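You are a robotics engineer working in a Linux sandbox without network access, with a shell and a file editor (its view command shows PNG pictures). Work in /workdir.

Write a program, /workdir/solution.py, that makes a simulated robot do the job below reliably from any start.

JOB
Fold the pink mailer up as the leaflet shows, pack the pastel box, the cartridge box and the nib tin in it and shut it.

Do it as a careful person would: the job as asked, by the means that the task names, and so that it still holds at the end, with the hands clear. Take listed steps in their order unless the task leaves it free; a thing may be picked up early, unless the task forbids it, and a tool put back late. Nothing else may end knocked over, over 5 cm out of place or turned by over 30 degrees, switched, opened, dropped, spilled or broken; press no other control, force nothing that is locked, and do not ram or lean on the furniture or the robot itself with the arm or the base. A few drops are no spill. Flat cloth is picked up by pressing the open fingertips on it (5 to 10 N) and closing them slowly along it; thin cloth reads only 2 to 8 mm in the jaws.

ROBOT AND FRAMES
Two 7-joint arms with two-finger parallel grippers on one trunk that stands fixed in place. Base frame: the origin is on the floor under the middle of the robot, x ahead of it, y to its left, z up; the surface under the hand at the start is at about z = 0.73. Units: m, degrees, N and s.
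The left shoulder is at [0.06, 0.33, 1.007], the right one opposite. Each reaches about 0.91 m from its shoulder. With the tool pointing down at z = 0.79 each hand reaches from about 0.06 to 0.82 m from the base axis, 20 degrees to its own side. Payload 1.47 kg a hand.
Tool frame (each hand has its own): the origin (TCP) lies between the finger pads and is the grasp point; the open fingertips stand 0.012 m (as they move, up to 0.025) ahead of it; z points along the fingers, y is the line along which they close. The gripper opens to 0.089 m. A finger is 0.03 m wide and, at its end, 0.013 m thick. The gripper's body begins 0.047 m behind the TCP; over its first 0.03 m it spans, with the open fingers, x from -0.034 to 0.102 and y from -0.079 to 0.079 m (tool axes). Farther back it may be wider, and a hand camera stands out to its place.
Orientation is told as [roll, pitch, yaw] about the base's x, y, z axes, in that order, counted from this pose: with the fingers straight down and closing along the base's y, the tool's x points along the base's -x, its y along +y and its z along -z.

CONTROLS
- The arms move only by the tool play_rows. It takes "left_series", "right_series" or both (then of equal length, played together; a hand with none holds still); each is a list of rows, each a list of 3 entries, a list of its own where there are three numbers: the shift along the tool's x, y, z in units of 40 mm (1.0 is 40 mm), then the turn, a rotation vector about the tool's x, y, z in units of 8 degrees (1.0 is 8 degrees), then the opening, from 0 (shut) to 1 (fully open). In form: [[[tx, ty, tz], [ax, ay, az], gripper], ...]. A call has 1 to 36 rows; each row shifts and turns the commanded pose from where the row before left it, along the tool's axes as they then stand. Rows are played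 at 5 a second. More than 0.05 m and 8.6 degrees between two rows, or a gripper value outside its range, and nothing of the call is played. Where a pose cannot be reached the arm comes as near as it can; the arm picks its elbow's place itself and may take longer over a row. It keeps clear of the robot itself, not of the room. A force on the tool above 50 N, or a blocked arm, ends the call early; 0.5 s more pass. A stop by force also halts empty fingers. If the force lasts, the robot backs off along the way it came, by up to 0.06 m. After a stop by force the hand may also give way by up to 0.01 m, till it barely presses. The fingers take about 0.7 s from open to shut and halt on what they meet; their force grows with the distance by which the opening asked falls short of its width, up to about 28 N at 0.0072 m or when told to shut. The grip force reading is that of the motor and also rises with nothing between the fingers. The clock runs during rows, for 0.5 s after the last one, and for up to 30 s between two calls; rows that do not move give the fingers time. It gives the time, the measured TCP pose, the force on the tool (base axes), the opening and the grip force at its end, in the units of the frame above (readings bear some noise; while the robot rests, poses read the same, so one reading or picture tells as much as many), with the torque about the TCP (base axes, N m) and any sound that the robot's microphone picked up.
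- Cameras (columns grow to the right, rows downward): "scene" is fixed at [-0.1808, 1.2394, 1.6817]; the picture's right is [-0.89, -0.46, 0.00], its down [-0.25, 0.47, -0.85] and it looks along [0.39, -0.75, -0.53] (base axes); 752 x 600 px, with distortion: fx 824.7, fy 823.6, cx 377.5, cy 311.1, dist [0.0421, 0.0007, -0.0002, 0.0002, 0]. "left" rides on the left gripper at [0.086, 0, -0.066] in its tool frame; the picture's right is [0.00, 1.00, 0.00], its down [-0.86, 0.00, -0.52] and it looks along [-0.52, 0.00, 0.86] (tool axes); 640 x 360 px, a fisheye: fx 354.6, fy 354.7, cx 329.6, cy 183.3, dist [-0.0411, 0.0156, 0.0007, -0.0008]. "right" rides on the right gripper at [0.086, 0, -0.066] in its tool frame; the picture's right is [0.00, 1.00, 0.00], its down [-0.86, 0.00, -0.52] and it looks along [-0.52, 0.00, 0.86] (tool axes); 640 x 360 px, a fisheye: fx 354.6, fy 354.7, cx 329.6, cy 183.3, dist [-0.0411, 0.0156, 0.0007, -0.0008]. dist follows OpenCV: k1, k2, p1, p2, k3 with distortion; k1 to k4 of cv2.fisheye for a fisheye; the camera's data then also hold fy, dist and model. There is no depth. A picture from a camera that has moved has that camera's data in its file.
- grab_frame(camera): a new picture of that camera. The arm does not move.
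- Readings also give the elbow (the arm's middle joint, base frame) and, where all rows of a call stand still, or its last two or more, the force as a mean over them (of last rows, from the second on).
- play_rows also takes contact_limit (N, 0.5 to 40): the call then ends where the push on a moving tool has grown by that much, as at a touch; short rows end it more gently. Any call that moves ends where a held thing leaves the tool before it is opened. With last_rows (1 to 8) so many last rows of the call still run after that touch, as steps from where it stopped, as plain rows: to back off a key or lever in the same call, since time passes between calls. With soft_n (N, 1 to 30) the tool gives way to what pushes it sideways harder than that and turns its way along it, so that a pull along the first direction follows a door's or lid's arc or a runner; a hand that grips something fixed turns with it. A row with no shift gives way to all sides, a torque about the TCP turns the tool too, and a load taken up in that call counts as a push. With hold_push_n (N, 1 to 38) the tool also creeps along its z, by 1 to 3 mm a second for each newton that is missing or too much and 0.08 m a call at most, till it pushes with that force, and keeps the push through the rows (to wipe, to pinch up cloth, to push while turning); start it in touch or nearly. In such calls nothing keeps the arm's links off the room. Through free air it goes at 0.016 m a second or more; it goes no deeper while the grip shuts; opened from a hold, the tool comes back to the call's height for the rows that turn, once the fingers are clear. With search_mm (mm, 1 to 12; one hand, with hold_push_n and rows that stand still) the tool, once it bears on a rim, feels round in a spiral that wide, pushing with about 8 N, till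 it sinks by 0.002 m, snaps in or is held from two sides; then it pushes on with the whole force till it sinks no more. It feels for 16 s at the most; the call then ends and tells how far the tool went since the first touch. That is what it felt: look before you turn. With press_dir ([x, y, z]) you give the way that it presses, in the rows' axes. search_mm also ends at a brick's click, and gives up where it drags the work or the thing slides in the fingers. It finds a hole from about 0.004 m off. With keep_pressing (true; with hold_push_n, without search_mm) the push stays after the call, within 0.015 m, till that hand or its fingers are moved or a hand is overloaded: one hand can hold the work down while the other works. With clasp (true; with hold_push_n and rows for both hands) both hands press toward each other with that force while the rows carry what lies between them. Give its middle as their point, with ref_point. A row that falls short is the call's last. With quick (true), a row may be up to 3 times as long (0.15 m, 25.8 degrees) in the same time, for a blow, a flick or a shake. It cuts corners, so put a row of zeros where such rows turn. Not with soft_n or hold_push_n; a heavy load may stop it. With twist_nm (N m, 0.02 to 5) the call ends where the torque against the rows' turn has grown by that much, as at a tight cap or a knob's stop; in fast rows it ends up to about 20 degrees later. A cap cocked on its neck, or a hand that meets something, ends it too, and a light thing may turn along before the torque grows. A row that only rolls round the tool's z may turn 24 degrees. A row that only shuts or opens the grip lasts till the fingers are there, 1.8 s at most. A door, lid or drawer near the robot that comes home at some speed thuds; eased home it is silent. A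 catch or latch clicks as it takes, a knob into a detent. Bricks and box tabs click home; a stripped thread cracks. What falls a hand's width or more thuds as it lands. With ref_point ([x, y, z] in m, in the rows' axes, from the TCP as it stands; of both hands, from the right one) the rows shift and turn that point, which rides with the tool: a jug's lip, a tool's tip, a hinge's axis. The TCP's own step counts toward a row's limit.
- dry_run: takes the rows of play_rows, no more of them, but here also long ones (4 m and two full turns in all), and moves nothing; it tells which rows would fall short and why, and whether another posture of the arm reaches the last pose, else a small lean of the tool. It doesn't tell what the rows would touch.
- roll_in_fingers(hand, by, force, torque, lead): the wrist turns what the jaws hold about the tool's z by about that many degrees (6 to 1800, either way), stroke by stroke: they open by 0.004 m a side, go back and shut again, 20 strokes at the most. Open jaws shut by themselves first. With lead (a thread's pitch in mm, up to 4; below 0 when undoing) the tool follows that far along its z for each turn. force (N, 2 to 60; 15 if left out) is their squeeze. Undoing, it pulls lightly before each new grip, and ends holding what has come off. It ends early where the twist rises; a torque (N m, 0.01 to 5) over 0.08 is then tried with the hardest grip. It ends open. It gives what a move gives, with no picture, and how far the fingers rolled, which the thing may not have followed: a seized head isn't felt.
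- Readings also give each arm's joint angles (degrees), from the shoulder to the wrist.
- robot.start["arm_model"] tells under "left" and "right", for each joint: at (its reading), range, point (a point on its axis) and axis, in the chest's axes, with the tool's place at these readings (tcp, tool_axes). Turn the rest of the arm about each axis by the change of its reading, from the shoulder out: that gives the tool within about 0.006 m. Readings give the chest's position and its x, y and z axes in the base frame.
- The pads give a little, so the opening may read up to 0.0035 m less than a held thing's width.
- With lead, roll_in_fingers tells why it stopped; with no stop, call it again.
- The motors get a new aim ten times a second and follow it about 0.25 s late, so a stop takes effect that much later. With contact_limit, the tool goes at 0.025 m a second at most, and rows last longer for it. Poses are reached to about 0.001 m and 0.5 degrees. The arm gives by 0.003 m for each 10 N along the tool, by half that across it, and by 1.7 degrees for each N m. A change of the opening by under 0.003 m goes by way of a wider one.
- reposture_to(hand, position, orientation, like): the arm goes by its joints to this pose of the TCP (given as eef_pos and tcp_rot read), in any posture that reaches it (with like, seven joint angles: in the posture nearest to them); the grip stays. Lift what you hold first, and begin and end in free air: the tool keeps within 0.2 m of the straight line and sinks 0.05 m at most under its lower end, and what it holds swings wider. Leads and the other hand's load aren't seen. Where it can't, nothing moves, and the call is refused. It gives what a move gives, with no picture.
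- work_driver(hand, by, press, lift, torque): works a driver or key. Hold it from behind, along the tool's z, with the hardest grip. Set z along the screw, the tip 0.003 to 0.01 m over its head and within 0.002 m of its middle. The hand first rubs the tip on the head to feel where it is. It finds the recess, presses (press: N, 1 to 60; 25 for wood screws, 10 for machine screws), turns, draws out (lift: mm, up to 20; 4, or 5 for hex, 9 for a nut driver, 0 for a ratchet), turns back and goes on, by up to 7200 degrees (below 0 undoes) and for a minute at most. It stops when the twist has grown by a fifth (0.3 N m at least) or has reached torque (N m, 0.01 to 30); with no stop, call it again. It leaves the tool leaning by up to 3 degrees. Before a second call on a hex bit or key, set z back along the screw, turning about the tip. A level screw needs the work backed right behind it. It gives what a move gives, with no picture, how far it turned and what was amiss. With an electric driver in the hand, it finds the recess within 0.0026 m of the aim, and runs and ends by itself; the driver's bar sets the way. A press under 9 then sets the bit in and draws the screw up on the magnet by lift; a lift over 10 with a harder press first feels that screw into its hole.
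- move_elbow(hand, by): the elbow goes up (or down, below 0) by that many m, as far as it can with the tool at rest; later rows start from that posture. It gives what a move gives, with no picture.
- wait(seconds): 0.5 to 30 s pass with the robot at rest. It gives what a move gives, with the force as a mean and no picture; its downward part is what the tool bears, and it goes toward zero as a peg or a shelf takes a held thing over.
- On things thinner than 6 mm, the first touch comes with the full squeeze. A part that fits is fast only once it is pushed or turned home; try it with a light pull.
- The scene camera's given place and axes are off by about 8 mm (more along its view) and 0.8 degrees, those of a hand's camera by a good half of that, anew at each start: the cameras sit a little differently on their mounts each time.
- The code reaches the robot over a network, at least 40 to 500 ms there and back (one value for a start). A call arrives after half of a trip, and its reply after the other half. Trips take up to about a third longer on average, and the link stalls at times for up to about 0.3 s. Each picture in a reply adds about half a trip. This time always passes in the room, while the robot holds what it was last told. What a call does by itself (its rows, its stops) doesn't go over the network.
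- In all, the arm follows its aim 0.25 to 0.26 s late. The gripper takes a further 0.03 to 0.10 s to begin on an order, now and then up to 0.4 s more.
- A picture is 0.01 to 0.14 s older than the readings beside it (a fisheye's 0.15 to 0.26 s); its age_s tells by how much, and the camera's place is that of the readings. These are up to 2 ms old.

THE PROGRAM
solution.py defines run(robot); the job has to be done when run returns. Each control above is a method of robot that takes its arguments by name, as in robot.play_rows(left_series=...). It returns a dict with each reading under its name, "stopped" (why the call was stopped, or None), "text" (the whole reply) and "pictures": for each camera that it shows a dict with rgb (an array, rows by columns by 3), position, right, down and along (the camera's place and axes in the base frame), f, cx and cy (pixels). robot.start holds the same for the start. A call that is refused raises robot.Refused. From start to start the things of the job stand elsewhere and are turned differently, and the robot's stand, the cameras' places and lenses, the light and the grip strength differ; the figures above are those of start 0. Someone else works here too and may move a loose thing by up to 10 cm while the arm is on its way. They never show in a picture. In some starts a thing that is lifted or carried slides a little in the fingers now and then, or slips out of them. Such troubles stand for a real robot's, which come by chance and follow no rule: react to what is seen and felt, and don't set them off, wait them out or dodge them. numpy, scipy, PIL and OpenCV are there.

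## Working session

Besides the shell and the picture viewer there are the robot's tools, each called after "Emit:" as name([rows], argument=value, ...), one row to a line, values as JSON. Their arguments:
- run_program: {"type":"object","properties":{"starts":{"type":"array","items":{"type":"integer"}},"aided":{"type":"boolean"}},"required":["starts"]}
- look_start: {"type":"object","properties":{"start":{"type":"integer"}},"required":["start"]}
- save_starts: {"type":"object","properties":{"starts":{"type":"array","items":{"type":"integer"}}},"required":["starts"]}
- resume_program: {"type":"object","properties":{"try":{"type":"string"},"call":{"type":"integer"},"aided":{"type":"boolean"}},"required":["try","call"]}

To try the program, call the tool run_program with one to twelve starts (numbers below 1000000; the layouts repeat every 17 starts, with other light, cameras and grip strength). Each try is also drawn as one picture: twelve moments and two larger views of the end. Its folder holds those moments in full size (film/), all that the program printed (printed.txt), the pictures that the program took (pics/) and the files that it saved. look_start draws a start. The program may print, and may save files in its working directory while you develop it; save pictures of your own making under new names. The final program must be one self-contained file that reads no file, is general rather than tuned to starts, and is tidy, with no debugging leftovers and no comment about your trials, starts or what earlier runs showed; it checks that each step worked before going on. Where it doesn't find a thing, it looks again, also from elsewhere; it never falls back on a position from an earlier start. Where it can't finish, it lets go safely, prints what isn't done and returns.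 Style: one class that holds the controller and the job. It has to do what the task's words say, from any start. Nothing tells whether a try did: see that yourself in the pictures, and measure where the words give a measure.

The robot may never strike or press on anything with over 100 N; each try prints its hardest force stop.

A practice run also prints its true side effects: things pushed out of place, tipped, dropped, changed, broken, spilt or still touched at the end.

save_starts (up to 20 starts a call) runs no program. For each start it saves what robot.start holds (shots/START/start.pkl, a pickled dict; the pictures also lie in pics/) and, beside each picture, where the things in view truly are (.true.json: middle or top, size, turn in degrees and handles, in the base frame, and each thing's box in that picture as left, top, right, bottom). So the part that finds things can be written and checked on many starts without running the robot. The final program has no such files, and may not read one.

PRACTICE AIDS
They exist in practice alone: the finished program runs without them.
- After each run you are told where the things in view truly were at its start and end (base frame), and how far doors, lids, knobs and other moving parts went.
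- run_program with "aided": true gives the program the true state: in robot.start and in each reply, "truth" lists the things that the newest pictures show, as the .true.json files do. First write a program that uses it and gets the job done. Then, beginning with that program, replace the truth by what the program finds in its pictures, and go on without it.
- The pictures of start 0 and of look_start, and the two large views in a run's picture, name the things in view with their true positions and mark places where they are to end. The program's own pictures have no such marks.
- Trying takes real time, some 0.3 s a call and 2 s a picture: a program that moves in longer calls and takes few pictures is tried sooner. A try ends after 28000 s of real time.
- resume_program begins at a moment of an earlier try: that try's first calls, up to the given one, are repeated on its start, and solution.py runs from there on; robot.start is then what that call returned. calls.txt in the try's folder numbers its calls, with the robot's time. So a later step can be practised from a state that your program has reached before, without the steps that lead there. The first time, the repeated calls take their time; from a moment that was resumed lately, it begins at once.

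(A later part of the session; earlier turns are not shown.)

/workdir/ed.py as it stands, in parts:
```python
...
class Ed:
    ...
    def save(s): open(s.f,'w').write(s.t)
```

View /workdir/runs/161_start337/film.png

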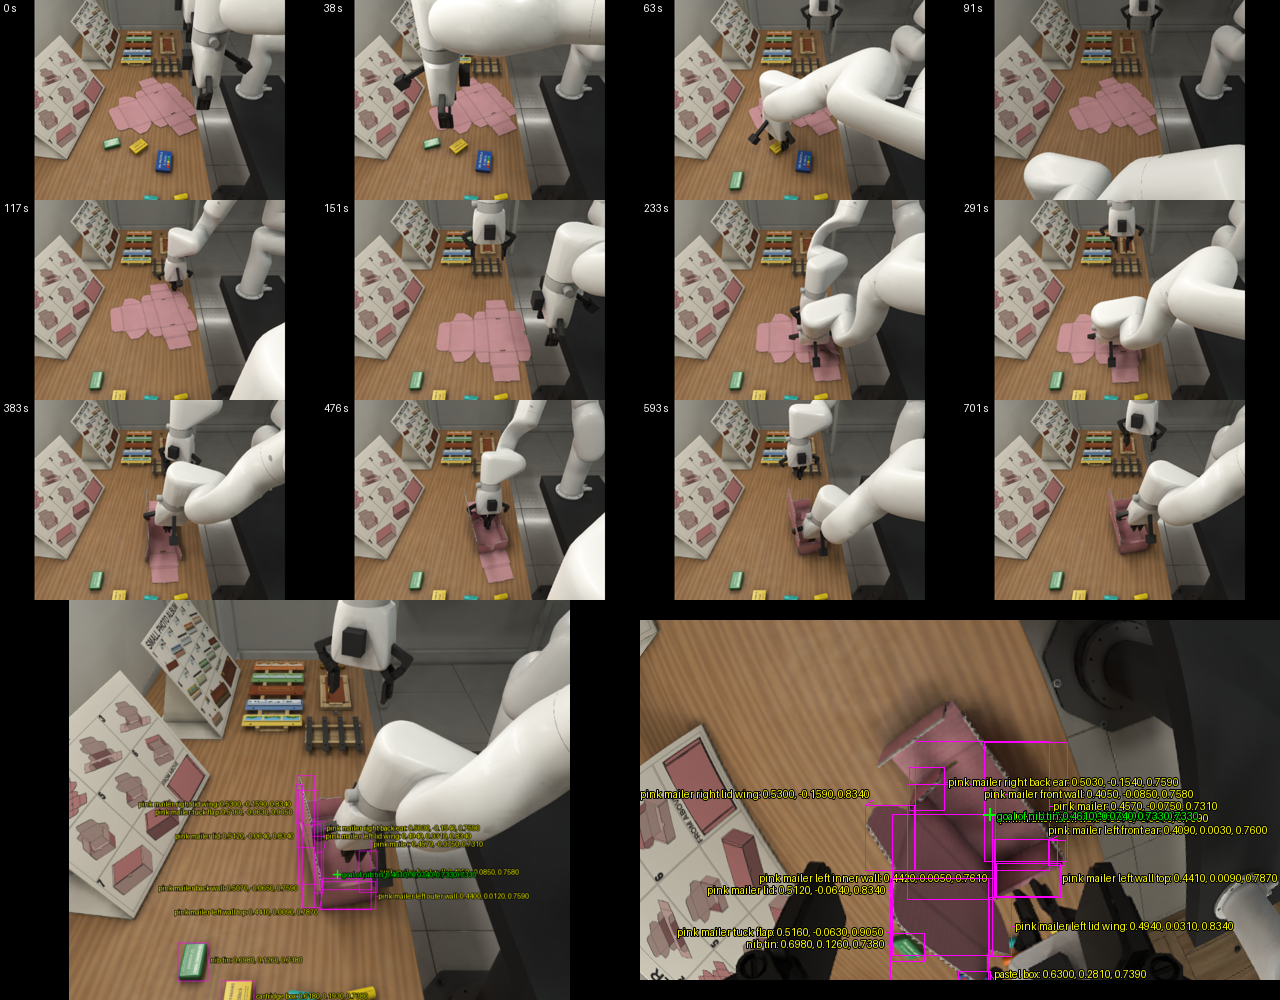

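```bash
cd /workdir && ls runs/161_start337 runs/161_start337/pics | head -120; cat runs/161_start337/printed.txt | head; tail -70 runs/161_start337/calls.txt | cut -c1-200
```

```text
runs/161_start337:
calls.txt
film
film.png
pics
printed.txt
solution.py

runs/161_start337/pics:
000_left.json
000_left.png
000_right.json
000_right.png
000_scene.json
000_scene.png
005_left.json
005_left.png
006_right.json
006_right.png
010_left.json
010_left.png
011_right.json
011_right.png
015_left.json
015_left.png
016_right.json
016_right.png
020_left.json
020_left.png
033_left.json
033_left.png
035_left.json
035_left.png
048_left.json
048_left.png
050_left.json
050_left.png
063_left.json
063_left.png
079_right.json
079_right.png
087_right.json
087_right.png
091_left.json
091_left.png
092_right.json
092_right.png
096_left.json
096_left.png
097_right.json
097_right.png
101_left.json
101_left.png
102_right.json
102_right.png
104_right.json
104_right.png
111_right.json
111_right.png
122_right.json
122_right.png
126_left.json
126_left.png
133_right.json
133_right.png
141_right.json
141_right.png
153_right.json
153_right.png
179_right.json
179_right.png
182_left.json
182_left.png
189_right.json
189_right.png
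196_right.json
196_right.png
201_right.json
201_right.png
205_left.json
205_left.png
211_left.json
211_left.png
219_left.json
219_left.png
227_left.json
227_left.png
233_left.json
233_left.png
247_left.json
247_left.png
258_left.json
258_left.png
262_right.json
262_right.png
270_right.json
270_right.png
283_right.json
283_right.png
301_right.json
301_right.png
318_right.json
318_right.png
335_right.json
335_right.png
Stopped: the right outer wall would not stay folded. Not done: the right wall, the tuck flap and wings, packing, shutting the lid.
224 558.8 s play_rows
225 562.0 s play_rows
226 563.4 s play_rows
227 564.6 s play_rows
228 565.9 s play_rows
229 567.9 s play_rows
230 568.0 s grab_frame
231 571.0 s play_rows
232 573.5 s play_rows
233 575.5 s play_rows
234 576.7 s play_rows
235 582.1 s play_rows
236 583.3 s play_rows
237 586.4 s play_rows
238 589.1 s play_rows
239 590.9 s play_rows
240 592.9 s play_rows
241 595.3 s play_rows
242 595.4 s grab_frame
243 598.6 s play_rows
244 601.1 s play_rows
245 603.1 s play_rows
246 604.5 s play_rows
247 605.9 s play_rows
248 607.5 s play_rows
249 609.1 s play_rows
250 610.7 s play_rows
251 616.1 s play_rows
252 617.5 s play_rows
253 618.9 s play_rows
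254 620.1 s play_rows
255 621.4 s play_rows
256 625.0 s play_rows
257 627.0 s play_rows
258 629.4 s play_rows
259 629.5 s grab_frame
260 632.7 s play_rows
261 635.1 s play_rows
262 637.1 s play_rows
263 638.5 s play_rows
264 640.0 s play_rows
265 641.4 s play_rows
266 643.0 s play_rows
267 644.6 s play_rows
268 650.0 s play_rows
269 651.4 s play_rows
270 652.8 s play_rows
271 654.0 s play_rows
272 657.6 s play_rows
273 659.8 s play_rows
274 662.2 s play_rows
275 662.3 s grab_frame
276 665.5 s play_rows
277 667.9 s play_rows
278 669.9 s play_rows
279 671.4 s play_rows
280 673.0 s play_rows
281 674.6 s play_rows
282 676.2 s play_rows
283 677.8 s play_rows
284 683.2 s play_rows
285 684.6 s play_rows
286 686.0 s play_rows
287 687.2 s play_rows
288 690.8 s play_rows
289 693.0 s play_rows
290 695.4 s play_rows
291 695.5 s grab_frame
292 698.4 s play_rows
293 700.8 s play_rows
```

```bash
cd /workdir && grep -n "    def " job.py | sed -n 1,200p
```

```text
281:    def __init__(self, robot):
298:    def measured(self, hand):
302:    def force(self, hand):
305:    def route(self, hand, poses, swing=6):
317:    def rows(self, hand, path):
321:    def slacken(self, *hands):
326:    def send(self, hand, path, **options):
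338:    def move(self, hand, *poses, swing=6, rest=0, **options):
366:    def home(self, hand, pose):
381:    def upright(self, hand, pose, height):
390:    def glide(self, hand, goal, height, rest=0):
404:    def fly(self, hand, goal, height, rest=0):
412:    def splay(self, hand):
417:    def make_way(self, hand):
426:    def limber(self, hand, limit=45):
430:    def trim(self, hand, pose):
441:    def land(self, hand, pose, sink):
446:    def hold(self, hand, pose, height, push=28):
458:    def dwell(self, seconds):
462:    def press(self, hand, toward, newtons, give=0.4, most=12):
476:    def picture(self, hand):
479:    def develop(self, hand, shot):
494:    def from_above(self, picture, image, height=0):
499:    def agreement(self, pictures, box, folds):
504:    def search(self, pictures, guesses):
506:        def climb(guess, rounds):
513:    def fit(self, sittings, slack=None, calibrate=False):
526:        def views(state):
532:        def misses(state):
553:    def find_thing(self, pictures, name, likeness=0.75, rise=0):
567:                def unlikeness(place):
581:    def snap(self, hand, pose, height):
586:    def circle(self, middle, height):
597:    def find_blank(self, pictures):
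606:    def calibrate(self, middle, height):
619:    def bare_table(self, pictures, height):
629:    def survey(self):
641:    def seek(self, name, near=None):
653:    def overlook(self, hand, spot, height=280):
661:    def locate(self, hand, creases=(), y=-70):
682:    def grip_pose(self, frame, size, grip, gap, rise=0, step=25):
688:    def strain(self, hand, pose):
696:    def reckon_room(self, without=None):
703:    def parking(self, name, hand):
714:    def packing_grip(self, name):
721:    def plan_parking(self, name):
733:    def pick(self, hand, name, frame, grip, height):
755:    def set_down(self, hand, frame, size, grip, rise, slide=0):
760:        def held(aside, rise, step=4):
774:    def clear_site(self):
785:    def park(self, name):
797:    def stow(self, name, grip, x, rise, slide):
801:        def place(x, front):
804:        def held(x, front, rise):
812:    def leave_box(self):
818:    def packed_at(self, name):
828:    def drag_back(self, name, x, by):
830:        def finger(rise, step):
841:    def leaflet_foot(self):
848:        def support(clear, yaw):
854:    def tow_blank(self, hand, near, way):
867:    def bear_down(self, hand):
875:    def free_blank(self, foot, rim):
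887:        def on_board(x, z, step):
907:    def choose_site(self):
916:    def place_blank(self):
932:    def track_blank(self):
940:    def clearance(self, spots):
944:    def misplacement(self, middle, yaw):
947:    def balance(self):
950:    def plan_push(self, futile):
990:    def push_blank(self, hand, number, length):
998:        def awkward(camera):
1023:    def half(self, hand):
1027:    def meet_edge(self, hand, pose, outward, newtons, height, on_table=True):
1042:    def pin_floor(self, hand, x=46, y=-4, lean=(15, -5), gap=4):
1045:    def let_go(self, hand):
1051:    def raise_front(self, hand):
1054:        def pad(angle, depth, length=55):
1066:    def pinch_ear(self, hand):
1070:        def pad(angle, depth, gap=56, back=0, length=45):
1082:    def crank_back(self, hand, *stops):
1091:    def release_ear(self, hand):
1097:    def slide_box(self, hand, goal):
1099:        def grip(frame, gap, z=22):
1107:    def fold_back_ear(self, hand):
1109:        def finger(x, y, z=24):
1118:    def fold_front_ear(self, hand):
1122:        def jaws(x, inside, outside, z=22):
1130:    def raise_side(self, hand):
1136:        def finger(hinge, spot, lean=0, step=12):
1150:    def square_back(self, hand):
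1152:        def behind(y, z):
1160:    def square_ends(self, hand):
1162:        def before(y, z):
1171:    def unclamp(self, hand):
1177:    def jaws(self, hand, x, y, z, gap, lean=0, step=10):
1183:    def astride(self, hand, z, gap, step=10):
1186:    def roll_side(self, hand):
1193:    def latch_side(self, hand):
1211:    def hold_side(self, hand):
1213:        def jaws(z, gap, step=14):
1221:    def lid(self, hand):
1226:    def from_side(self, hand, camera):
1231:    def fold_tuck(self, hand):
1236:        def jaws(x, gap, angle, y=0):
1251:    def fold_wing(self, hand):
1255:        def jaws(x, y, gap=0, z=96):
1269:    def stand_up(self, hand):
1273:    def pin_side(self, hand):
1277:    def shut_lid(self, hand):
1284:        def on_lid(angle, off=0):
1287:        def jaws(angle, lean, gap, off=0, step=8):
1291:        def astride(angle, fold):
1304:        def front(y, z, step):
1313:    def attempt(self, hand, action, crease, least, y=-70, remedy=None):
1324:    def bring_box(self, x):
1333:    def prepare(self):
1348:    def fold_front(self):
1357:    def fold_back(self):
1378:    def fold_ears(self, hand):
1387:    def fold_side(self, hand):
1398:    def fold_lid_flaps(self):
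1410:    def steady_box(self, hand='left'):
1420:    def pack_thing(self, name, x, rise, slide=0):
1441:    def pack(self):
1451:    def shut(self):
1466:    def steps(self):
1472:    def withdraw(self):
1482:    def work(self):
```

```bash
cd /workdir && sed -n 1060,1400p job.py
```

```text
                  pad(58, 7), pad(70, 8), pad(80, 10), *(pad(angle, 11) for angle in range(90, 151, 10)),
                  shifted(pad(150, 11), hinge.axes @ vec(-2, 0, -5), 4))
        self.dwell(30)
        self.move(hand, *(pad(angle, 11) for angle in (135, 120, 105, 90)), pad(78, 5), shifted(pad(72, 0), 30 * UP))
        self.folds.update({'front wall': 90, 'left front ear': -18, 'right front ear': -18})

    def pinch_ear(self, hand):
        """Lifts a back ear by its edge and takes it between the fingers; tells whether it is there."""
        hinge = inner(self.half(hand), 85, 71, 0)

        def pad(angle, depth, gap=56, back=0, length=45):
            return stance(hinge, on_flap(angle, length, depth), 90, (gap / 16, back), gap, (gap / 2, 0), 14)
        short, low = self.meet_edge(hand, pad(0, CARD / 2), hinge.axes[:, 0], 7, 100)
        self.move(hand, *(pad(angle, CARD / 2 - low, length=45 + short) for angle in (1, 3, 6, 10, 15, 20, 26, 32, 39, 46)),
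                  pad(58, 4.5, length=45 + short / 2), pad(70, 8), pad(80, 14), pad(88, 22, back=15), pad(88, 26, back=30))
        if self.force(hand)[2] > 8:
            self.move(hand, shifted(self.aim[hand], 60 * UP))
            return False
        grip = stance(hinge, (0, 0, 20), 90, (0, 30))
        self.move(hand, *(pad(88, 26, gap, 30) for gap in (40, 25, 12)), grip, rest=4)
        return CARD / 2 < self.measured(hand).gap < 2 * CARD

    def crank_back(self, hand, *stops):
        """Turns the back wall by its pinched ear, through these angles of the wall and the ear."""
        hinge, crease = inner(self.half(hand), 85, 71, 0), inner(self.half(hand), 85, 49, 90)
        grip = stance(hinge, (0, 0, 20), 90, (0, 30))
        wall, ear = np.array(stops).T
        marks = np.r_[0, np.cumsum(np.hypot(np.diff(wall), np.diff(ear)))]
        self.move(hand, *(swung(swung(grip, hinge, np.interp(mark, marks, ear) - 90), crease, np.interp(mark, marks, wall))
                          for mark in np.linspace(0, marks[-1], int(marks[-1] // 7) + 2)[1:]), swing=7.5, rest=1)

    def release_ear(self, hand):
        loose = self.aim[hand]._replace(gap=30)
        clear = shifted(loose, -50 * loose.R[:, 2])
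        self.move(hand, loose, loose, loose, clear, shifted(clear, self.half(hand).axes @ vec(70, 0, 190), 45))
        self.home(hand, stance(self.half(hand), (250, 0, 230), 0, gap=30))

    def slide_box(self, hand, goal):
        """Drags the box by its front wall to another place."""
        def grip(frame, gap, z=22):
            return stance(frame, (30 * SIDE[hand], -49, z), 90 - 90 * SIDE[hand], gap=gap, step=14)
        self.fly(hand, shifted(grip(self.box, 50, 70), -6 * self.box.axes[:, 1]), 110)
        self.move(hand, grip(self.box, 50), grip(self.box, 20), grip(self.box, 0), rest=4)
        self.move(hand, grip(goal, 0), rest=2)
        self.move(hand, grip(goal, 44), grip(goal, 44), grip(goal, 44), grip(goal, 44, 90))
        self.box = goal

    def fold_back_ear(self, hand):
        """Swings a back ear in till it nearly lies on its wall."""
        def finger(x, y, z=24):
            return stance(self.half(hand), (x + 14, y, z), 0, (26, -27), step=14)
        self.fly(hand, finger(150, 92), 110)
        sweep = (122, 92), (120, 60), (114, 42), (105, 31), (93, 23), (80, 18), (68, 20), (59, 26), (56, 30)
        self.move(hand, *(finger(*stop) for stop in sweep))
        self.dwell(6)
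        self.move(hand, finger(59, 21, 26), finger(68, 12, 30), finger(82, 6, 36), finger(104, 6, 44), finger(140, 0, 60))
        self.folds.update({hand + ' back ear': 84, 'back wall': 78})

    def fold_front_ear(self, hand):
        """Swings a front ear in with one finger, while the other backs its wall."""
        half = self.half(hand)

        def jaws(x, inside, outside, z=22):
            return stance(half, (85 + x, -49 - (inside + outside) / 2, z), 0, gap=outside - inside, step=14)
        self.fly(hand, jaws(33, 47, 97, 50), 100)
        self.move(hand, *(jaws(*stop) for stop in ((33, 47, 97), (33, 5, 55), (31, -12, 38), (22, -24, 26), (5, -27, 23),
                                                   (-10, -24, 10), (-20, -17, 3), (-24, -10, 1))), rest=3)
        self.move(hand, *(jaws(*stop) for stop in ((-20, -19, 1), (-8, -26, 1), (8, -28, 2), (25, -28, 6), (50, -28, 10))))
        self.folds[hand + ' front ear'] = 90

    def raise_side(self, hand):
        """Stands the inner wall up by its edge, then lifts the outer wall by the fold between the two."""
        half = self.half(hand)
        top, foot, inward = inner(half, 146.5, -5, 0), inner(half, 88, -5, 0), -half.axes[:, 0]
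        arc = (1, 3, 6, 10, 15, 20, 26, 32, 39, 46)

        def finger(hinge, spot, lean=0, step=12):
            return stance(hinge, spot, 0, (lean, 0), 0, (-15, 0), step)
        short, low = self.meet_edge(hand, finger(top, on_flap(0, 59, CARD / 2)), -inward, 9, 110)
        self.move(hand, *(finger(top, on_flap(angle, 59 + short, CARD / 2 - low)) for angle in arc),
                  *(finger(top, on_flap(*stop)) for stop in ((58, 56, 4), (70, 57, 14), (80, 57, 30))),
                  finger(foot, (68, 0, 8)), finger(foot, (68, 0, low + 1), step=2.5),
                  finger(foot, (59, 0, low + 1), step=3), rest=1)
        self.press(hand, inward, 10, 0.45, 6)
        reach = (foot.origin - tip(self.aim[hand])) @ inward - 15
        self.move(hand, *(finger(foot, on_flap(angle, reach, CARD / 2 - low)) for angle in arc),
                  *(finger(foot, on_flap(*stop)) for stop in ((56, 55, 4), (66, 56, 7), (76, 56, 10), (84, 56, 12))), rest=1)
        self.move(hand, finger(half, (165, -5, 42), step=20), finger(half, (215, -15, 110), step=40))
        self.folds.update({hand + ' outer wall': 40, hand + ' wall top': 12, hand + ' inner wall': 68})

    def square_back(self, hand):
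        """Pushes the back wall inward, by the lid's top, till its ears stand on the floor."""
        def behind(y, z):
            return stance(self.half(hand), (0, y, z), 0, (12, -10), part=(0, -14), step=14)
        self.fly(hand, behind(112, 215), 215)
        self.move(hand, behind(112, 180), behind(26, 180), rest=8)
        self.move(hand, behind(80, 180), behind(80, 215))
        self.fly(hand, stance(self.half(hand), (170, -20, 215), 0), 215)
        self.folds.update({'back wall': 88, 'lid': 1})

    def square_ends(self, hand):
        """Pushes both the back and the front wall inward, since a raised ear keeps a side wall from latching."""
        def before(y, z):
            return stance(self.half(hand), (35, y, z), 0, part=(0, 12), step=8)
        self.square_back(hand)
        self.fly(hand, before(-86, 70), 150)
        self.move(hand, before(-86, 40), before(-46, 40))
        self.dwell(12)
        self.move(hand, before(-70, 42), before(-70, 150)._replace(step=30))
        self.folds['front wall'] = 84

    def unclamp(self, hand):
        pose = self.measured(hand)._replace(gap=24)
        self.move(hand, pose._replace(gap=0, step=4), pose, pose, pose, shifted(pose, 70 * UP),
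                  shifted(pose, self.half(hand).axes @ vec(110, 0, 100), 40))
        self.busy.discard(hand)

    def jaws(self, hand, x, y, z, gap, lean=0, step=10):
        """The slanted jaws over a side wall, told by the inner fingertip."""
        half = self.half(hand)
        pose = stance(half, (x, y, z), 90, (0, -np.interp(lean, (0, 20), (42, 36))), gap, (-gap / 2, 0))
        return swung(pose, Frame(point(half, x, y, z), half.axes), -lean, step)

    def astride(self, hand, z, gap, step=10):
        return self.jaws(hand, 85.5 - gap / 2, 28, z, gap, step=step)

    def roll_side(self, hand):
        """Sweeps the inner wall over with one finger, while the other comes down behind the outer wall."""
        self.fly(hand, self.jaws(hand, 180, 4, 76, 54, 32), 110)
        sweep = ((140, 4, 76, 54, 32), (112, 4, 84, 54, 32), (68, 4, 86, 54, 32), (53, 4, 72, 50, 22), (50, 6, 56, 45, 10),
                 (51, 12, 46, 40))
        self.move(hand, *(self.jaws(hand, *stop) for stop in sweep), rest=1)

    def latch_side(self, hand):
        """Squeezes both walls upright, then presses on the fold with the palm till the tab snaps into its slot."""
        half = self.half(hand)
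        self.roll_side(hand)
        self.move(hand, *(self.jaws(hand, 91 - gap, 28, 29, gap) for gap in (29, 24, 20, 16)), self.astride(hand, 29, 11),
                  self.astride(hand, 29, 2), rest=3)
        self.move(hand, *[self.astride(hand, 29, 8.5)] * 3)
        clicks = self.clicks
        for z in (13, 10, 7, 4, 2, 0):
            self.move(hand, self.jaws(hand, 80, 28, z, 8.5, step=2.5), rest=1)
            if self.clicks > clicks or self.force(hand)[2] > 40:
                break
        self.move(hand, self.astride(hand, 22, 24), self.astride(hand, 30, 24), self.jaws(hand, 74, -10, 105, 24, step=25),
                  self.jaws(hand, 180, -20, 200, 24, step=45))
        self.home(hand, stance(half, (250, 0, 230), 0, gap=24))
        self.folds.update(zip((hand + ' outer wall', hand + ' wall top', hand + ' inner wall'),
                              (90, 83, 97) if self.clicks > clicks else (55, 37, 73)))

    def hold_side(self, hand):
        """Holds the box by a finished side wall."""
        def jaws(z, gap, step=14):
            return stance(self.half(hand), (84.5, -22, z), -90, (0, -14), gap, step=step)
        self.fly(hand, shifted(jaws(100, 34), 110 * self.half(hand).axes[:, 0]), 110)
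        self.busy.add(hand)
        self.move(hand, jaws(80, 34, 35), jaws(30, 34), jaws(30, 20), jaws(30, 0), rest=3)
        self.move(hand, jaws(28, 0, 2))
        require(abs(self.measured(hand).gap - 9.5) < 3, f'the {hand} wall is not in the fingers')

    def lid(self, hand):
        """The frame of the standing lid: z runs up from the foot of the back wall, y points out of its back."""
        half = self.half(hand)
        return Frame(point(half, 0, 49, CARD / 2), half.axes @ turn((1, 0, 0), -LID_LEAN))

    def from_side(self, hand, camera):
        """Lays the tool over, beside the lid."""
        self.home(hand, stance(self.half(hand), (240, 40, 230), camera))
        self.move(hand, stance(self.lid(hand), (170, -8, 180), camera, (78, 0), 44), swing=12, quick=True)

    def fold_tuck(self, hand):
        """Rolls the tuck flap over by its side edge: not far, since its spring is what holds the lid shut."""
        lid = self.lid(hand)
        crease = Frame(point(lid, 0, CARD / 2, 149.5), lid.axes[:, [2, 0, 1]] * (1, 1, -1))

        def jaws(x, gap, angle, y=0):
            return swung(stance(lid, (x, y, 176.5), 0, (78, 0), gap), crease, angle)
        for y in (-9, -30, 12):
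            self.move(hand, jaws(130, 76, 0, y), jaws(100, 76, 0, y), jaws(54, 76, 0, y), jaws(54, 48, 0, y),
                      jaws(54, 20, 0, y / 2), jaws(54, 0, 0), rest=4)
            if self.measured(hand).gap > CARD / 2:
                break
            self.move(hand, jaws(130, 0, 0))
        require(self.measured(hand).gap > CARD / 2, 'the tuck flap is not in the fingers')
        self.move(hand, *(jaws(54, 0, angle) for angle in range(7, 113, 7)), swing=7.5, rest=1)
        self.move(hand, jaws(54, 0, 70), *[jaws(54, 24, 62)] * 2, jaws(135, 24, 62), swing=7.5)
        self.move(hand, *(stance(lid, (170, 0, 170), camera, (78, 0), 24, step=40) for camera in (0, 90, 180)),
                  swing=20, quick=True)
        self.folds['tuck'] = 58

    def fold_wing(self, hand):
        """Sweeps a wing round with the front finger, then squeezes it flat against the lid."""
        lid = self.lid(hand)

        def jaws(x, y, gap=0, z=96):
            return stance(lid, (77.3 + x, y + 7 + gap / 2, z), 180, (78, 0), gap, step=10)
        sweep = ((33, -15), (29, -35), (20, -40), (10, -40), (8, -40, 20), (8, -40, 38), (-8, -40, 38), (-22, -34, 30),
                 (-30, -26, 21), (-30, -16, 10), (-30, -8.3))
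        for _ in range(3):
            self.move(hand, jaws(90, 10)._replace(step=25), jaws(34, 10)._replace(step=25))
            self.move(hand, *(jaws(*stop) for stop in sweep), rest=6)
            doubled = self.measured(hand).gap > 1.7 * CARD
            self.move(hand, jaws(-28, -24, 20), jaws(-10, -36, 32), jaws(30, -36, 32), jaws(90, -36, 32, 130)._replace(step=25))
            if doubled:
                self.folds[hand + ' wing'] = 94
                return
        raise RuntimeError(f'the {hand} wing would not fold')

    def stand_up(self, hand):
        self.move(hand, stance(self.lid(hand), (190, 0, 200), 180, (78, 0), self.aim[hand].gap))
        self.home(hand, stance(self.half(hand), (250, 0, 230), 0))

    def pin_side(self, hand):
        """Holds the box down by the top of a side wall, clear of the lid's way."""
        self.hold(hand, stance(self.half(hand), (88.5, 0, 57.5), 0, (20, 0), 56, (-9, 0)), 190, 26)

    def shut_lid(self, hand):
        """The back finger pushes the lid down; on the way the front one bends the tuck in past the front wall.

        Tells whether the lid went right down.
        """
        half = self.half(hand)

        def on_lid(angle, off=0):
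            return complex(48, 56.3) + complex(52.5, -CARD / 2 - off) * np.exp(1j * np.radians(90 + angle))

        def jaws(angle, lean, gap, off=0, step=8):
            back = on_lid(angle, off)
            return stance(half, (25, back.real, back.imag), 0, (-3, -lean), gap, (0, gap / 2), step)

        def astride(angle, fold):
            span = (complex(42, CARD / 2) + complex(28, -CARD / 2) * flat(heading(fold))) * flat(heading(angle - 90))
            return jaws(angle, np.angle(span, True), abs(span))
        start = jaws(-6, -20, 86, 14)
        self.fly(hand, shifted(start, -60 * start.R[:, 2]), 210)
        self.move(hand, start._replace(step=20), *(jaws(angle, -20, 86) for angle in (-4, 10, 24)), jaws(38, -27, 86),
                  jaws(52, -30, 86), jaws(52, -26, 62), rest=3)
        self.move(hand, *(astride(*stop) for stop in ((52, 58), (52, 72), (52, 86), (53, 100), (55, 108))), rest=2)
        self.move(hand, astride(62, 110), astride(70, 110), rest=1)
        self.move(hand, jaws(71, 11, 50), jaws(76, 0, 58), jaws(84, -8, 62), jaws(90, -8, 62, step=4), rest=1)
        self.press(hand, -UP, 8)
        down = tip(self.measured(hand))[2] < self.table.origin[2] + 64

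        def front(y, z, step):
            return stance(half, (25, y, z), 0, (-3, -14), 62, (0, -31), step)
        self.move(hand, jaws(90, -8, 62, 5, 4), front(-72, 60, 10), front(-70, 47, 6), front(-50.5, 47, 4), rest=1)
        self.move(hand, front(-62, 52, 6), front(-62, 130, 25))
        self.folds.update({'lid': 90, 'tuck': 88, 'front wall': 89, 'back wall': 90})
        return down

    # The job

    def attempt(self, hand, action, crease, least, y=-70, remedy=None):
        """Repeats a fold till the pictures show its crease at the least angle or more."""
        for again in range(4):
            if again and remedy:
                remedy(hand)
            action(hand)
            self.locate(hand, [crease], y)
            if self.folds[crease] >= least:
                return
        raise RuntimeError(f'the {crease} would not stay folded')

    def bring_box(self, x):
        goal = inner(self.table, x, self.bench.imag, -90)
        for _ in range(3):
            if np.linalg.norm(goal.origin - self.box.origin) < 25 and abs(wrap(azimuth(self.box.axes[:, 0]) + 90)) < 5:
                return
            self.slide_box('right', goal)
            self.locate('right')
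        raise RuntimeError('the mailer could not be slid to where the hands have room')

    def prepare(self):
        for tries in range(4):
            self.survey()
            foot, rim = self.leaflet_foot()
            if rim.real.max() < 8:
                break
            require(tries < 3, 'the blank is caught under the leaflet')
            self.free_blank(foot, rim)
        self.choose_site()
        self.clear_site()
        self.place_blank()
        self.calibrate(self.site, 220)
        for hand in HANDS:
            self.limber(hand, 40)

    def fold_front(self):
        self.locate('right')
        self.pin_floor('left', 59, 25, (24, 5), 12)
        self.locate('right')
        self.attempt('right', self.raise_front, 'front wall', 78)
        self.let_go('left')
        self.locate('left')
        self.bring_box(min(self.bench.real, self.edge + 160))

    def fold_back(self):
        self.pin_floor('left', 59, 25, (24, 5), 12)
        for tries in range(3):
            self.locate('right')
            if self.pinch_ear('right'):
                break
            self.release_ear('right')
            require(tries < 2, 'the back wall could not be taken by its ear')
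        self.let_go('left')
        self.hold('left', stance(self.half('left'), (172, 0, CARD), 0, (12, 0)), 110)
        self.crank_back('right', (0, 90), (45, 90), (70, 50), (85, 0), (100, -22), (125, -32), (157, -37))
        self.dwell(28)
        self.crank_back('right', (157, -37), (125, -30), (100, -12), (94, -5))
        self.release_ear('right')
        self.folds.update({'back wall': 88, 'lid': 0, 'right back ear': -6, 'left back ear': -18})
        self.locate('right', ['back wall'])
        require(self.folds['back wall'] > 70, 'the back wall would not stay up')
        self.let_go('left')
        self.locate('left')
        self.bring_box(self.bench.real)

    def fold_ears(self, hand):
        self.pin_floor(OTHER[hand])
        self.locate(hand)
        self.attempt(hand, self.fold_back_ear, hand + ' back ear', 65)
        self.attempt(hand, self.fold_front_ear, hand + ' front ear', 65, 40)
        if hand == 'right':
            self.let_go('left')
            self.locate('left')

    def fold_side(self, hand):
        if hand == 'left':
            self.square_back(hand)
        else:
            self.pin_floor('left')
        self.locate(hand)
        self.attempt(hand, self.raise_side, hand + ' outer wall', 22)
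        self.attempt(hand, self.latch_side, hand + ' outer wall', 78, remedy=self.square_ends)
        self.let_go(OTHER[hand])
        self.locate(OTHER[hand])

    def fold_lid_flaps(self):
        for hand in HANDS:
            self.hold_side(OTHER[hand])
```

```bash
cd /workdir && ls runs/161_start337/pics/*.png | tail -22; sed -n 476,552p job.py; sed -n 653,681p job.py; grep -n grab_frame runs/161_start337/calls.txt | tail -24
```

```text
runs/161_start337/pics/126_left.png
runs/161_start337/pics/133_right.png
runs/161_start337/pics/141_right.png
runs/161_start337/pics/153_right.png
runs/161_start337/pics/179_right.png
runs/161_start337/pics/182_left.png
runs/161_start337/pics/189_right.png
runs/161_start337/pics/196_right.png
runs/161_start337/pics/201_right.png
runs/161_start337/pics/205_left.png
runs/161_start337/pics/211_left.png
runs/161_start337/pics/219_left.png
runs/161_start337/pics/227_left.png
runs/161_start337/pics/233_left.png
runs/161_start337/pics/247_left.png
runs/161_start337/pics/258_left.png
runs/161_start337/pics/262_right.png
runs/161_start337/pics/270_right.png
runs/161_start337/pics/283_right.png
runs/161_start337/pics/301_right.png
runs/161_start337/pics/318_right.png
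runs/161_start337/pics/335_right.png
    def picture(self, hand):
        return self.develop(hand, self.robot.grab_frame(camera=hand)['pictures'][hand])

    def develop(self, hand, shot):
        """Tells each pixel's tint against the table's wood, and whether it is pink (1), wood (-1) or neither."""
        rgb = shot['rgb'].astype(np.float32) + 4
        red, green, blue = np.moveaxis(np.log(cv2.GaussianBlur(rgb, (0, 0), 0.8)), -1, 0)
        tint = np.dstack([red - green, blue - green, green])
        if hand not in self.wood:
            self.wood[hand] = np.median(tint[(red - blue > 0.35) & (green - blue > 0.12) & (red - green > 0.08)], 0)
        tint -= self.wood[hand]
        lit = tint[..., 2] > -1.1
        pink = lit & (abs(tint[..., 0] - 0.15) < 0.25) & (abs(tint[..., 1] - 0.39) < 0.19)
        wood = lit & (abs(tint[..., 0] - 0.03) < 0.14) & (abs(tint[..., 1]) < 0.18)
        camera = Frame(1000 * vec(*shot['position']), np.c_[shot['right'], shot['down'], shot['along']])
        return Picture(hand, [shot[key] for key in ('f', 'fy', 'cx', 'cy', 'dist')], camera, tint,
                       pink.astype(np.int8) - wood, rgb[..., 2] - rgb[..., 1] * np.exp(self.wood[hand][1]))

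    def from_above(self, picture, image, height=0):
        """An image of the picture's size, laid out on the map of the table."""
        spots = np.dstack([MAP.real, MAP.imag, np.full(MAP_SHAPE, self.table.origin[2] + height)])
        return sample(image, project(picture, self.mount[picture.hand], spots))

    def agreement(self, pictures, box, folds):
        """How many more pink pixels than wood pixels the mailer would cover."""
        frames = panel_frames(box, folds)
        return sum(int(p.kind[silhouette(p, mark_pixels(p, self.mount[p.hand], frames)[0]) > 0].sum()) for p in pictures)

    def search(self, pictures, guesses):
        """The mailer's rough place: the best that a climb from any of the guesses (x, y, yaw) leads to."""
        def climb(guess, rounds):
            return minimize(lambda place: -self.agreement(pictures, inner(self.table, *place), self.folds), guess,
                            method='Nelder-Mead', options={'maxfev': rounds, 'xatol': 1, 'fatol': 50, 'initial_simplex':
                                                           guess + np.r_[np.zeros((1, 3)), np.diag([30, 30, 12])]})
        best = min((climb(vec(*guess), 45) for guess in guesses), key=lambda result: result.fun)
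        return inner(self.table, *climb(best.x, 120).x)

    def fit(self, sittings, slack=None, calibrate=False):
        """Fits the mailer's edges to pictures; gives the share of found edges that agree, and its place's doubt in mm.

        Each sitting is a rough place and the pictures taken of it there; the last one tells where it is now.
        slack holds how many degrees each crease may be off. With calibrate, the cameras' mounts are fitted too.
        """
        slack = slack or {}
        places = [(*box.origin[:2], azimuth(box.axes[:, 0])) for box, _ in sittings]
        state = np.r_[self.mount['left'], self.mount['right'], [self.folds.get(name, 0) for name in slack], np.ravel(places)]
        expected = np.r_[np.zeros(12), state[12:]]
        spread = np.r_[([4] * 3 + [0.45] * 3) * 2, list(slack.values()), [15, 15, 6] * len(places)]
        free = np.arange(0 if calibrate else 12, len(state))

        def views(state):
            folds = {**self.folds, **dict(zip(slack, state[12:]))}
            for place, (_, pictures) in zip(state[12 + len(slack):].reshape(-1, 3), sittings):
                frames = panel_frames(inner(self.table, *place), folds)
                yield from ((p, state[:12].reshape(2, 6)[HANDS.index(p.hand)], frames) for p in pictures)

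        def misses(state):
            return np.concatenate([((mark_pixels(*view)[0][marks] - pixels) * normals).sum(1)
                                   for view, (marks, normals, pixels) in zip(views(state), matches)])
        for reach in (18, 14, 10, 7, 5, 4, 4):
            matches = [match_edges(*view, reach) for view in views(state)]
            miss = misses(state)
            slopes = np.stack([misses(state + 0.1 * (np.arange(len(state)) == k)) - miss for k in free], 1) / 0.1
            step = np.zeros(len(free))
            for _ in range(4):
                weight = 1 / (1 + ((miss + slopes @ step) * 5 / reach) ** 2)
                doubt = np.linalg.inv((slopes.T * weight) @ slopes + np.diag(spread[free] ** -2.))
                step = -doubt @ ((slopes.T * weight) @ miss + ((state - expected) / spread ** 2)[free])
            state[free] += step
        self.mount = dict(zip(HANDS, state[:12].reshape(2, 6)))
        self.folds.update(zip(slack, state[12:]))
        self.box = inner(self.table, *state[-3:])
        self.debug = state, matches, misses(state), np.sqrt(np.diag(doubt))
        matches = [match_edges(*view, 14) for view in views(state)]
        miss = misses(state)
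        return (abs(miss) < 2).sum() / (len(miss) + 1), np.sqrt(np.diag(doubt)[-3:] @ (1, 1, 2))

    def overlook(self, hand, spot, height=280):
        """A picture of the table round a spot, from high on the hand's own side."""
        reach = spot - 90j * SIDE[hand] - flat(SHOULDER[hand])
        spot = flat(SHOULDER[hand]) + reach * np.clip(abs(reach), 300, 590) / abs(reach)
        self.make_way(OTHER[hand])
        self.limber(hand)
        return self.snap(hand, stance(self.table, (spot.real, spot.imag, height), -90 * SIDE[hand]), height)

    def locate(self, hand, creases=(), y=-70):
        """Looks at the mailer from beside it: measures these creases and corrects its place."""
        self.limber(hand, 55)
        for lift in (0, 60, 110):
            pose = stance(self.half(hand), (140 + lift / 3, y, 185 + lift), y / 2)
            pictures = [self.snap(hand, pose, 110)]
            guess, known = self.box, dict(self.folds)
            for name in creases:
                self.folds[name] = max(self.folds[name] + np.arange(-120, 16, 5), key=lambda angle: self.agreement(
                    pictures, guess, {**self.folds, name: max(angle, -20)}) - 4 * abs(angle - self.folds[name]))
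            if lift:
                guess = self.search(pictures, [(*guess.origin[:2], azimuth(guess.axes[:, 0]))])
            share, doubt = self.fit([(guess, pictures)], {name: 8 for name in self.folds})
            if share > 0.7 and doubt < 2.5:
                self.folds = {**known, **{name: self.folds[name] for name in creases}}
                return
            self.box, self.folds = guess, known
        raise RuntimeError('the mailer was lost from sight')

    # Carrying the things

88:88 189.3 s grab_frame
97:97 237.6 s grab_frame
101:101 244.3 s grab_frame
107:107 257.2 s grab_frame
114:114 269.1 s grab_frame
124:124 293.2 s grab_frame
147:147 375.2 s grab_frame
150:150 380.3 s grab_frame
156:156 390.1 s grab_frame
162:162 410.2 s grab_frame
167:167 422.3 s grab_frame
170:170 427.8 s grab_frame
176:176 438.0 s grab_frame
183:183 463.0 s grab_frame
190:190 481.4 s grab_frame
196:196 495.0 s grab_frame
209:209 521.9 s grab_frame
219:219 549.9 s grab_frame
223:223 556.3 s grab_frame
230:230 568.0 s grab_frame
242:242 595.4 s grab_frame
259:259 629.5 s grab_frame
275:275 662.3 s grab_frame
291:291 695.5 s grab_frame
```

```bash
cd /workdir && python - <<'E'
from PIL import Image, ImageDraw
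import glob
fs=sorted(glob.glob('runs/161_start337/pics/*.png'))
fs=[f for f in fs if 175<=int(f.split('/')[-1][:3])<=265]
print(fs)
W,H=640,360
im=Image.new('RGB',(W*3,H*((len(fs)+2)//3)))
for i,f in enumerate(fs):
    a=Image.open(f).convert('RGB');ImageDraw.Draw(a).text((5,5),f.split('/')[-1],fill='yellow');im.paste(a,((i%3)*W,(i//3)*H))
im.save('m.png')
E
```

```text
['runs/161_start337/pics/179_right.png', 'runs/161_start337/pics/182_left.png', 'runs/161_start337/pics/189_right.png', 'runs/161_start337/pics/196_right.png', 'runs/161_start337/pics/201_right.png', 'runs/161_start337/pics/205_left.png', 'runs/161_start337/pics/211_left.png', 'runs/161_start337/pics/219_left.png', 'runs/161_start337/pics/227_left.png', 'runs/161_start337/pics/233_left.png', 'runs/161_start337/pics/247_left.png', 'runs/161_start337/pics/258_left.png', 'runs/161_start337/pics/262_right.png']
```

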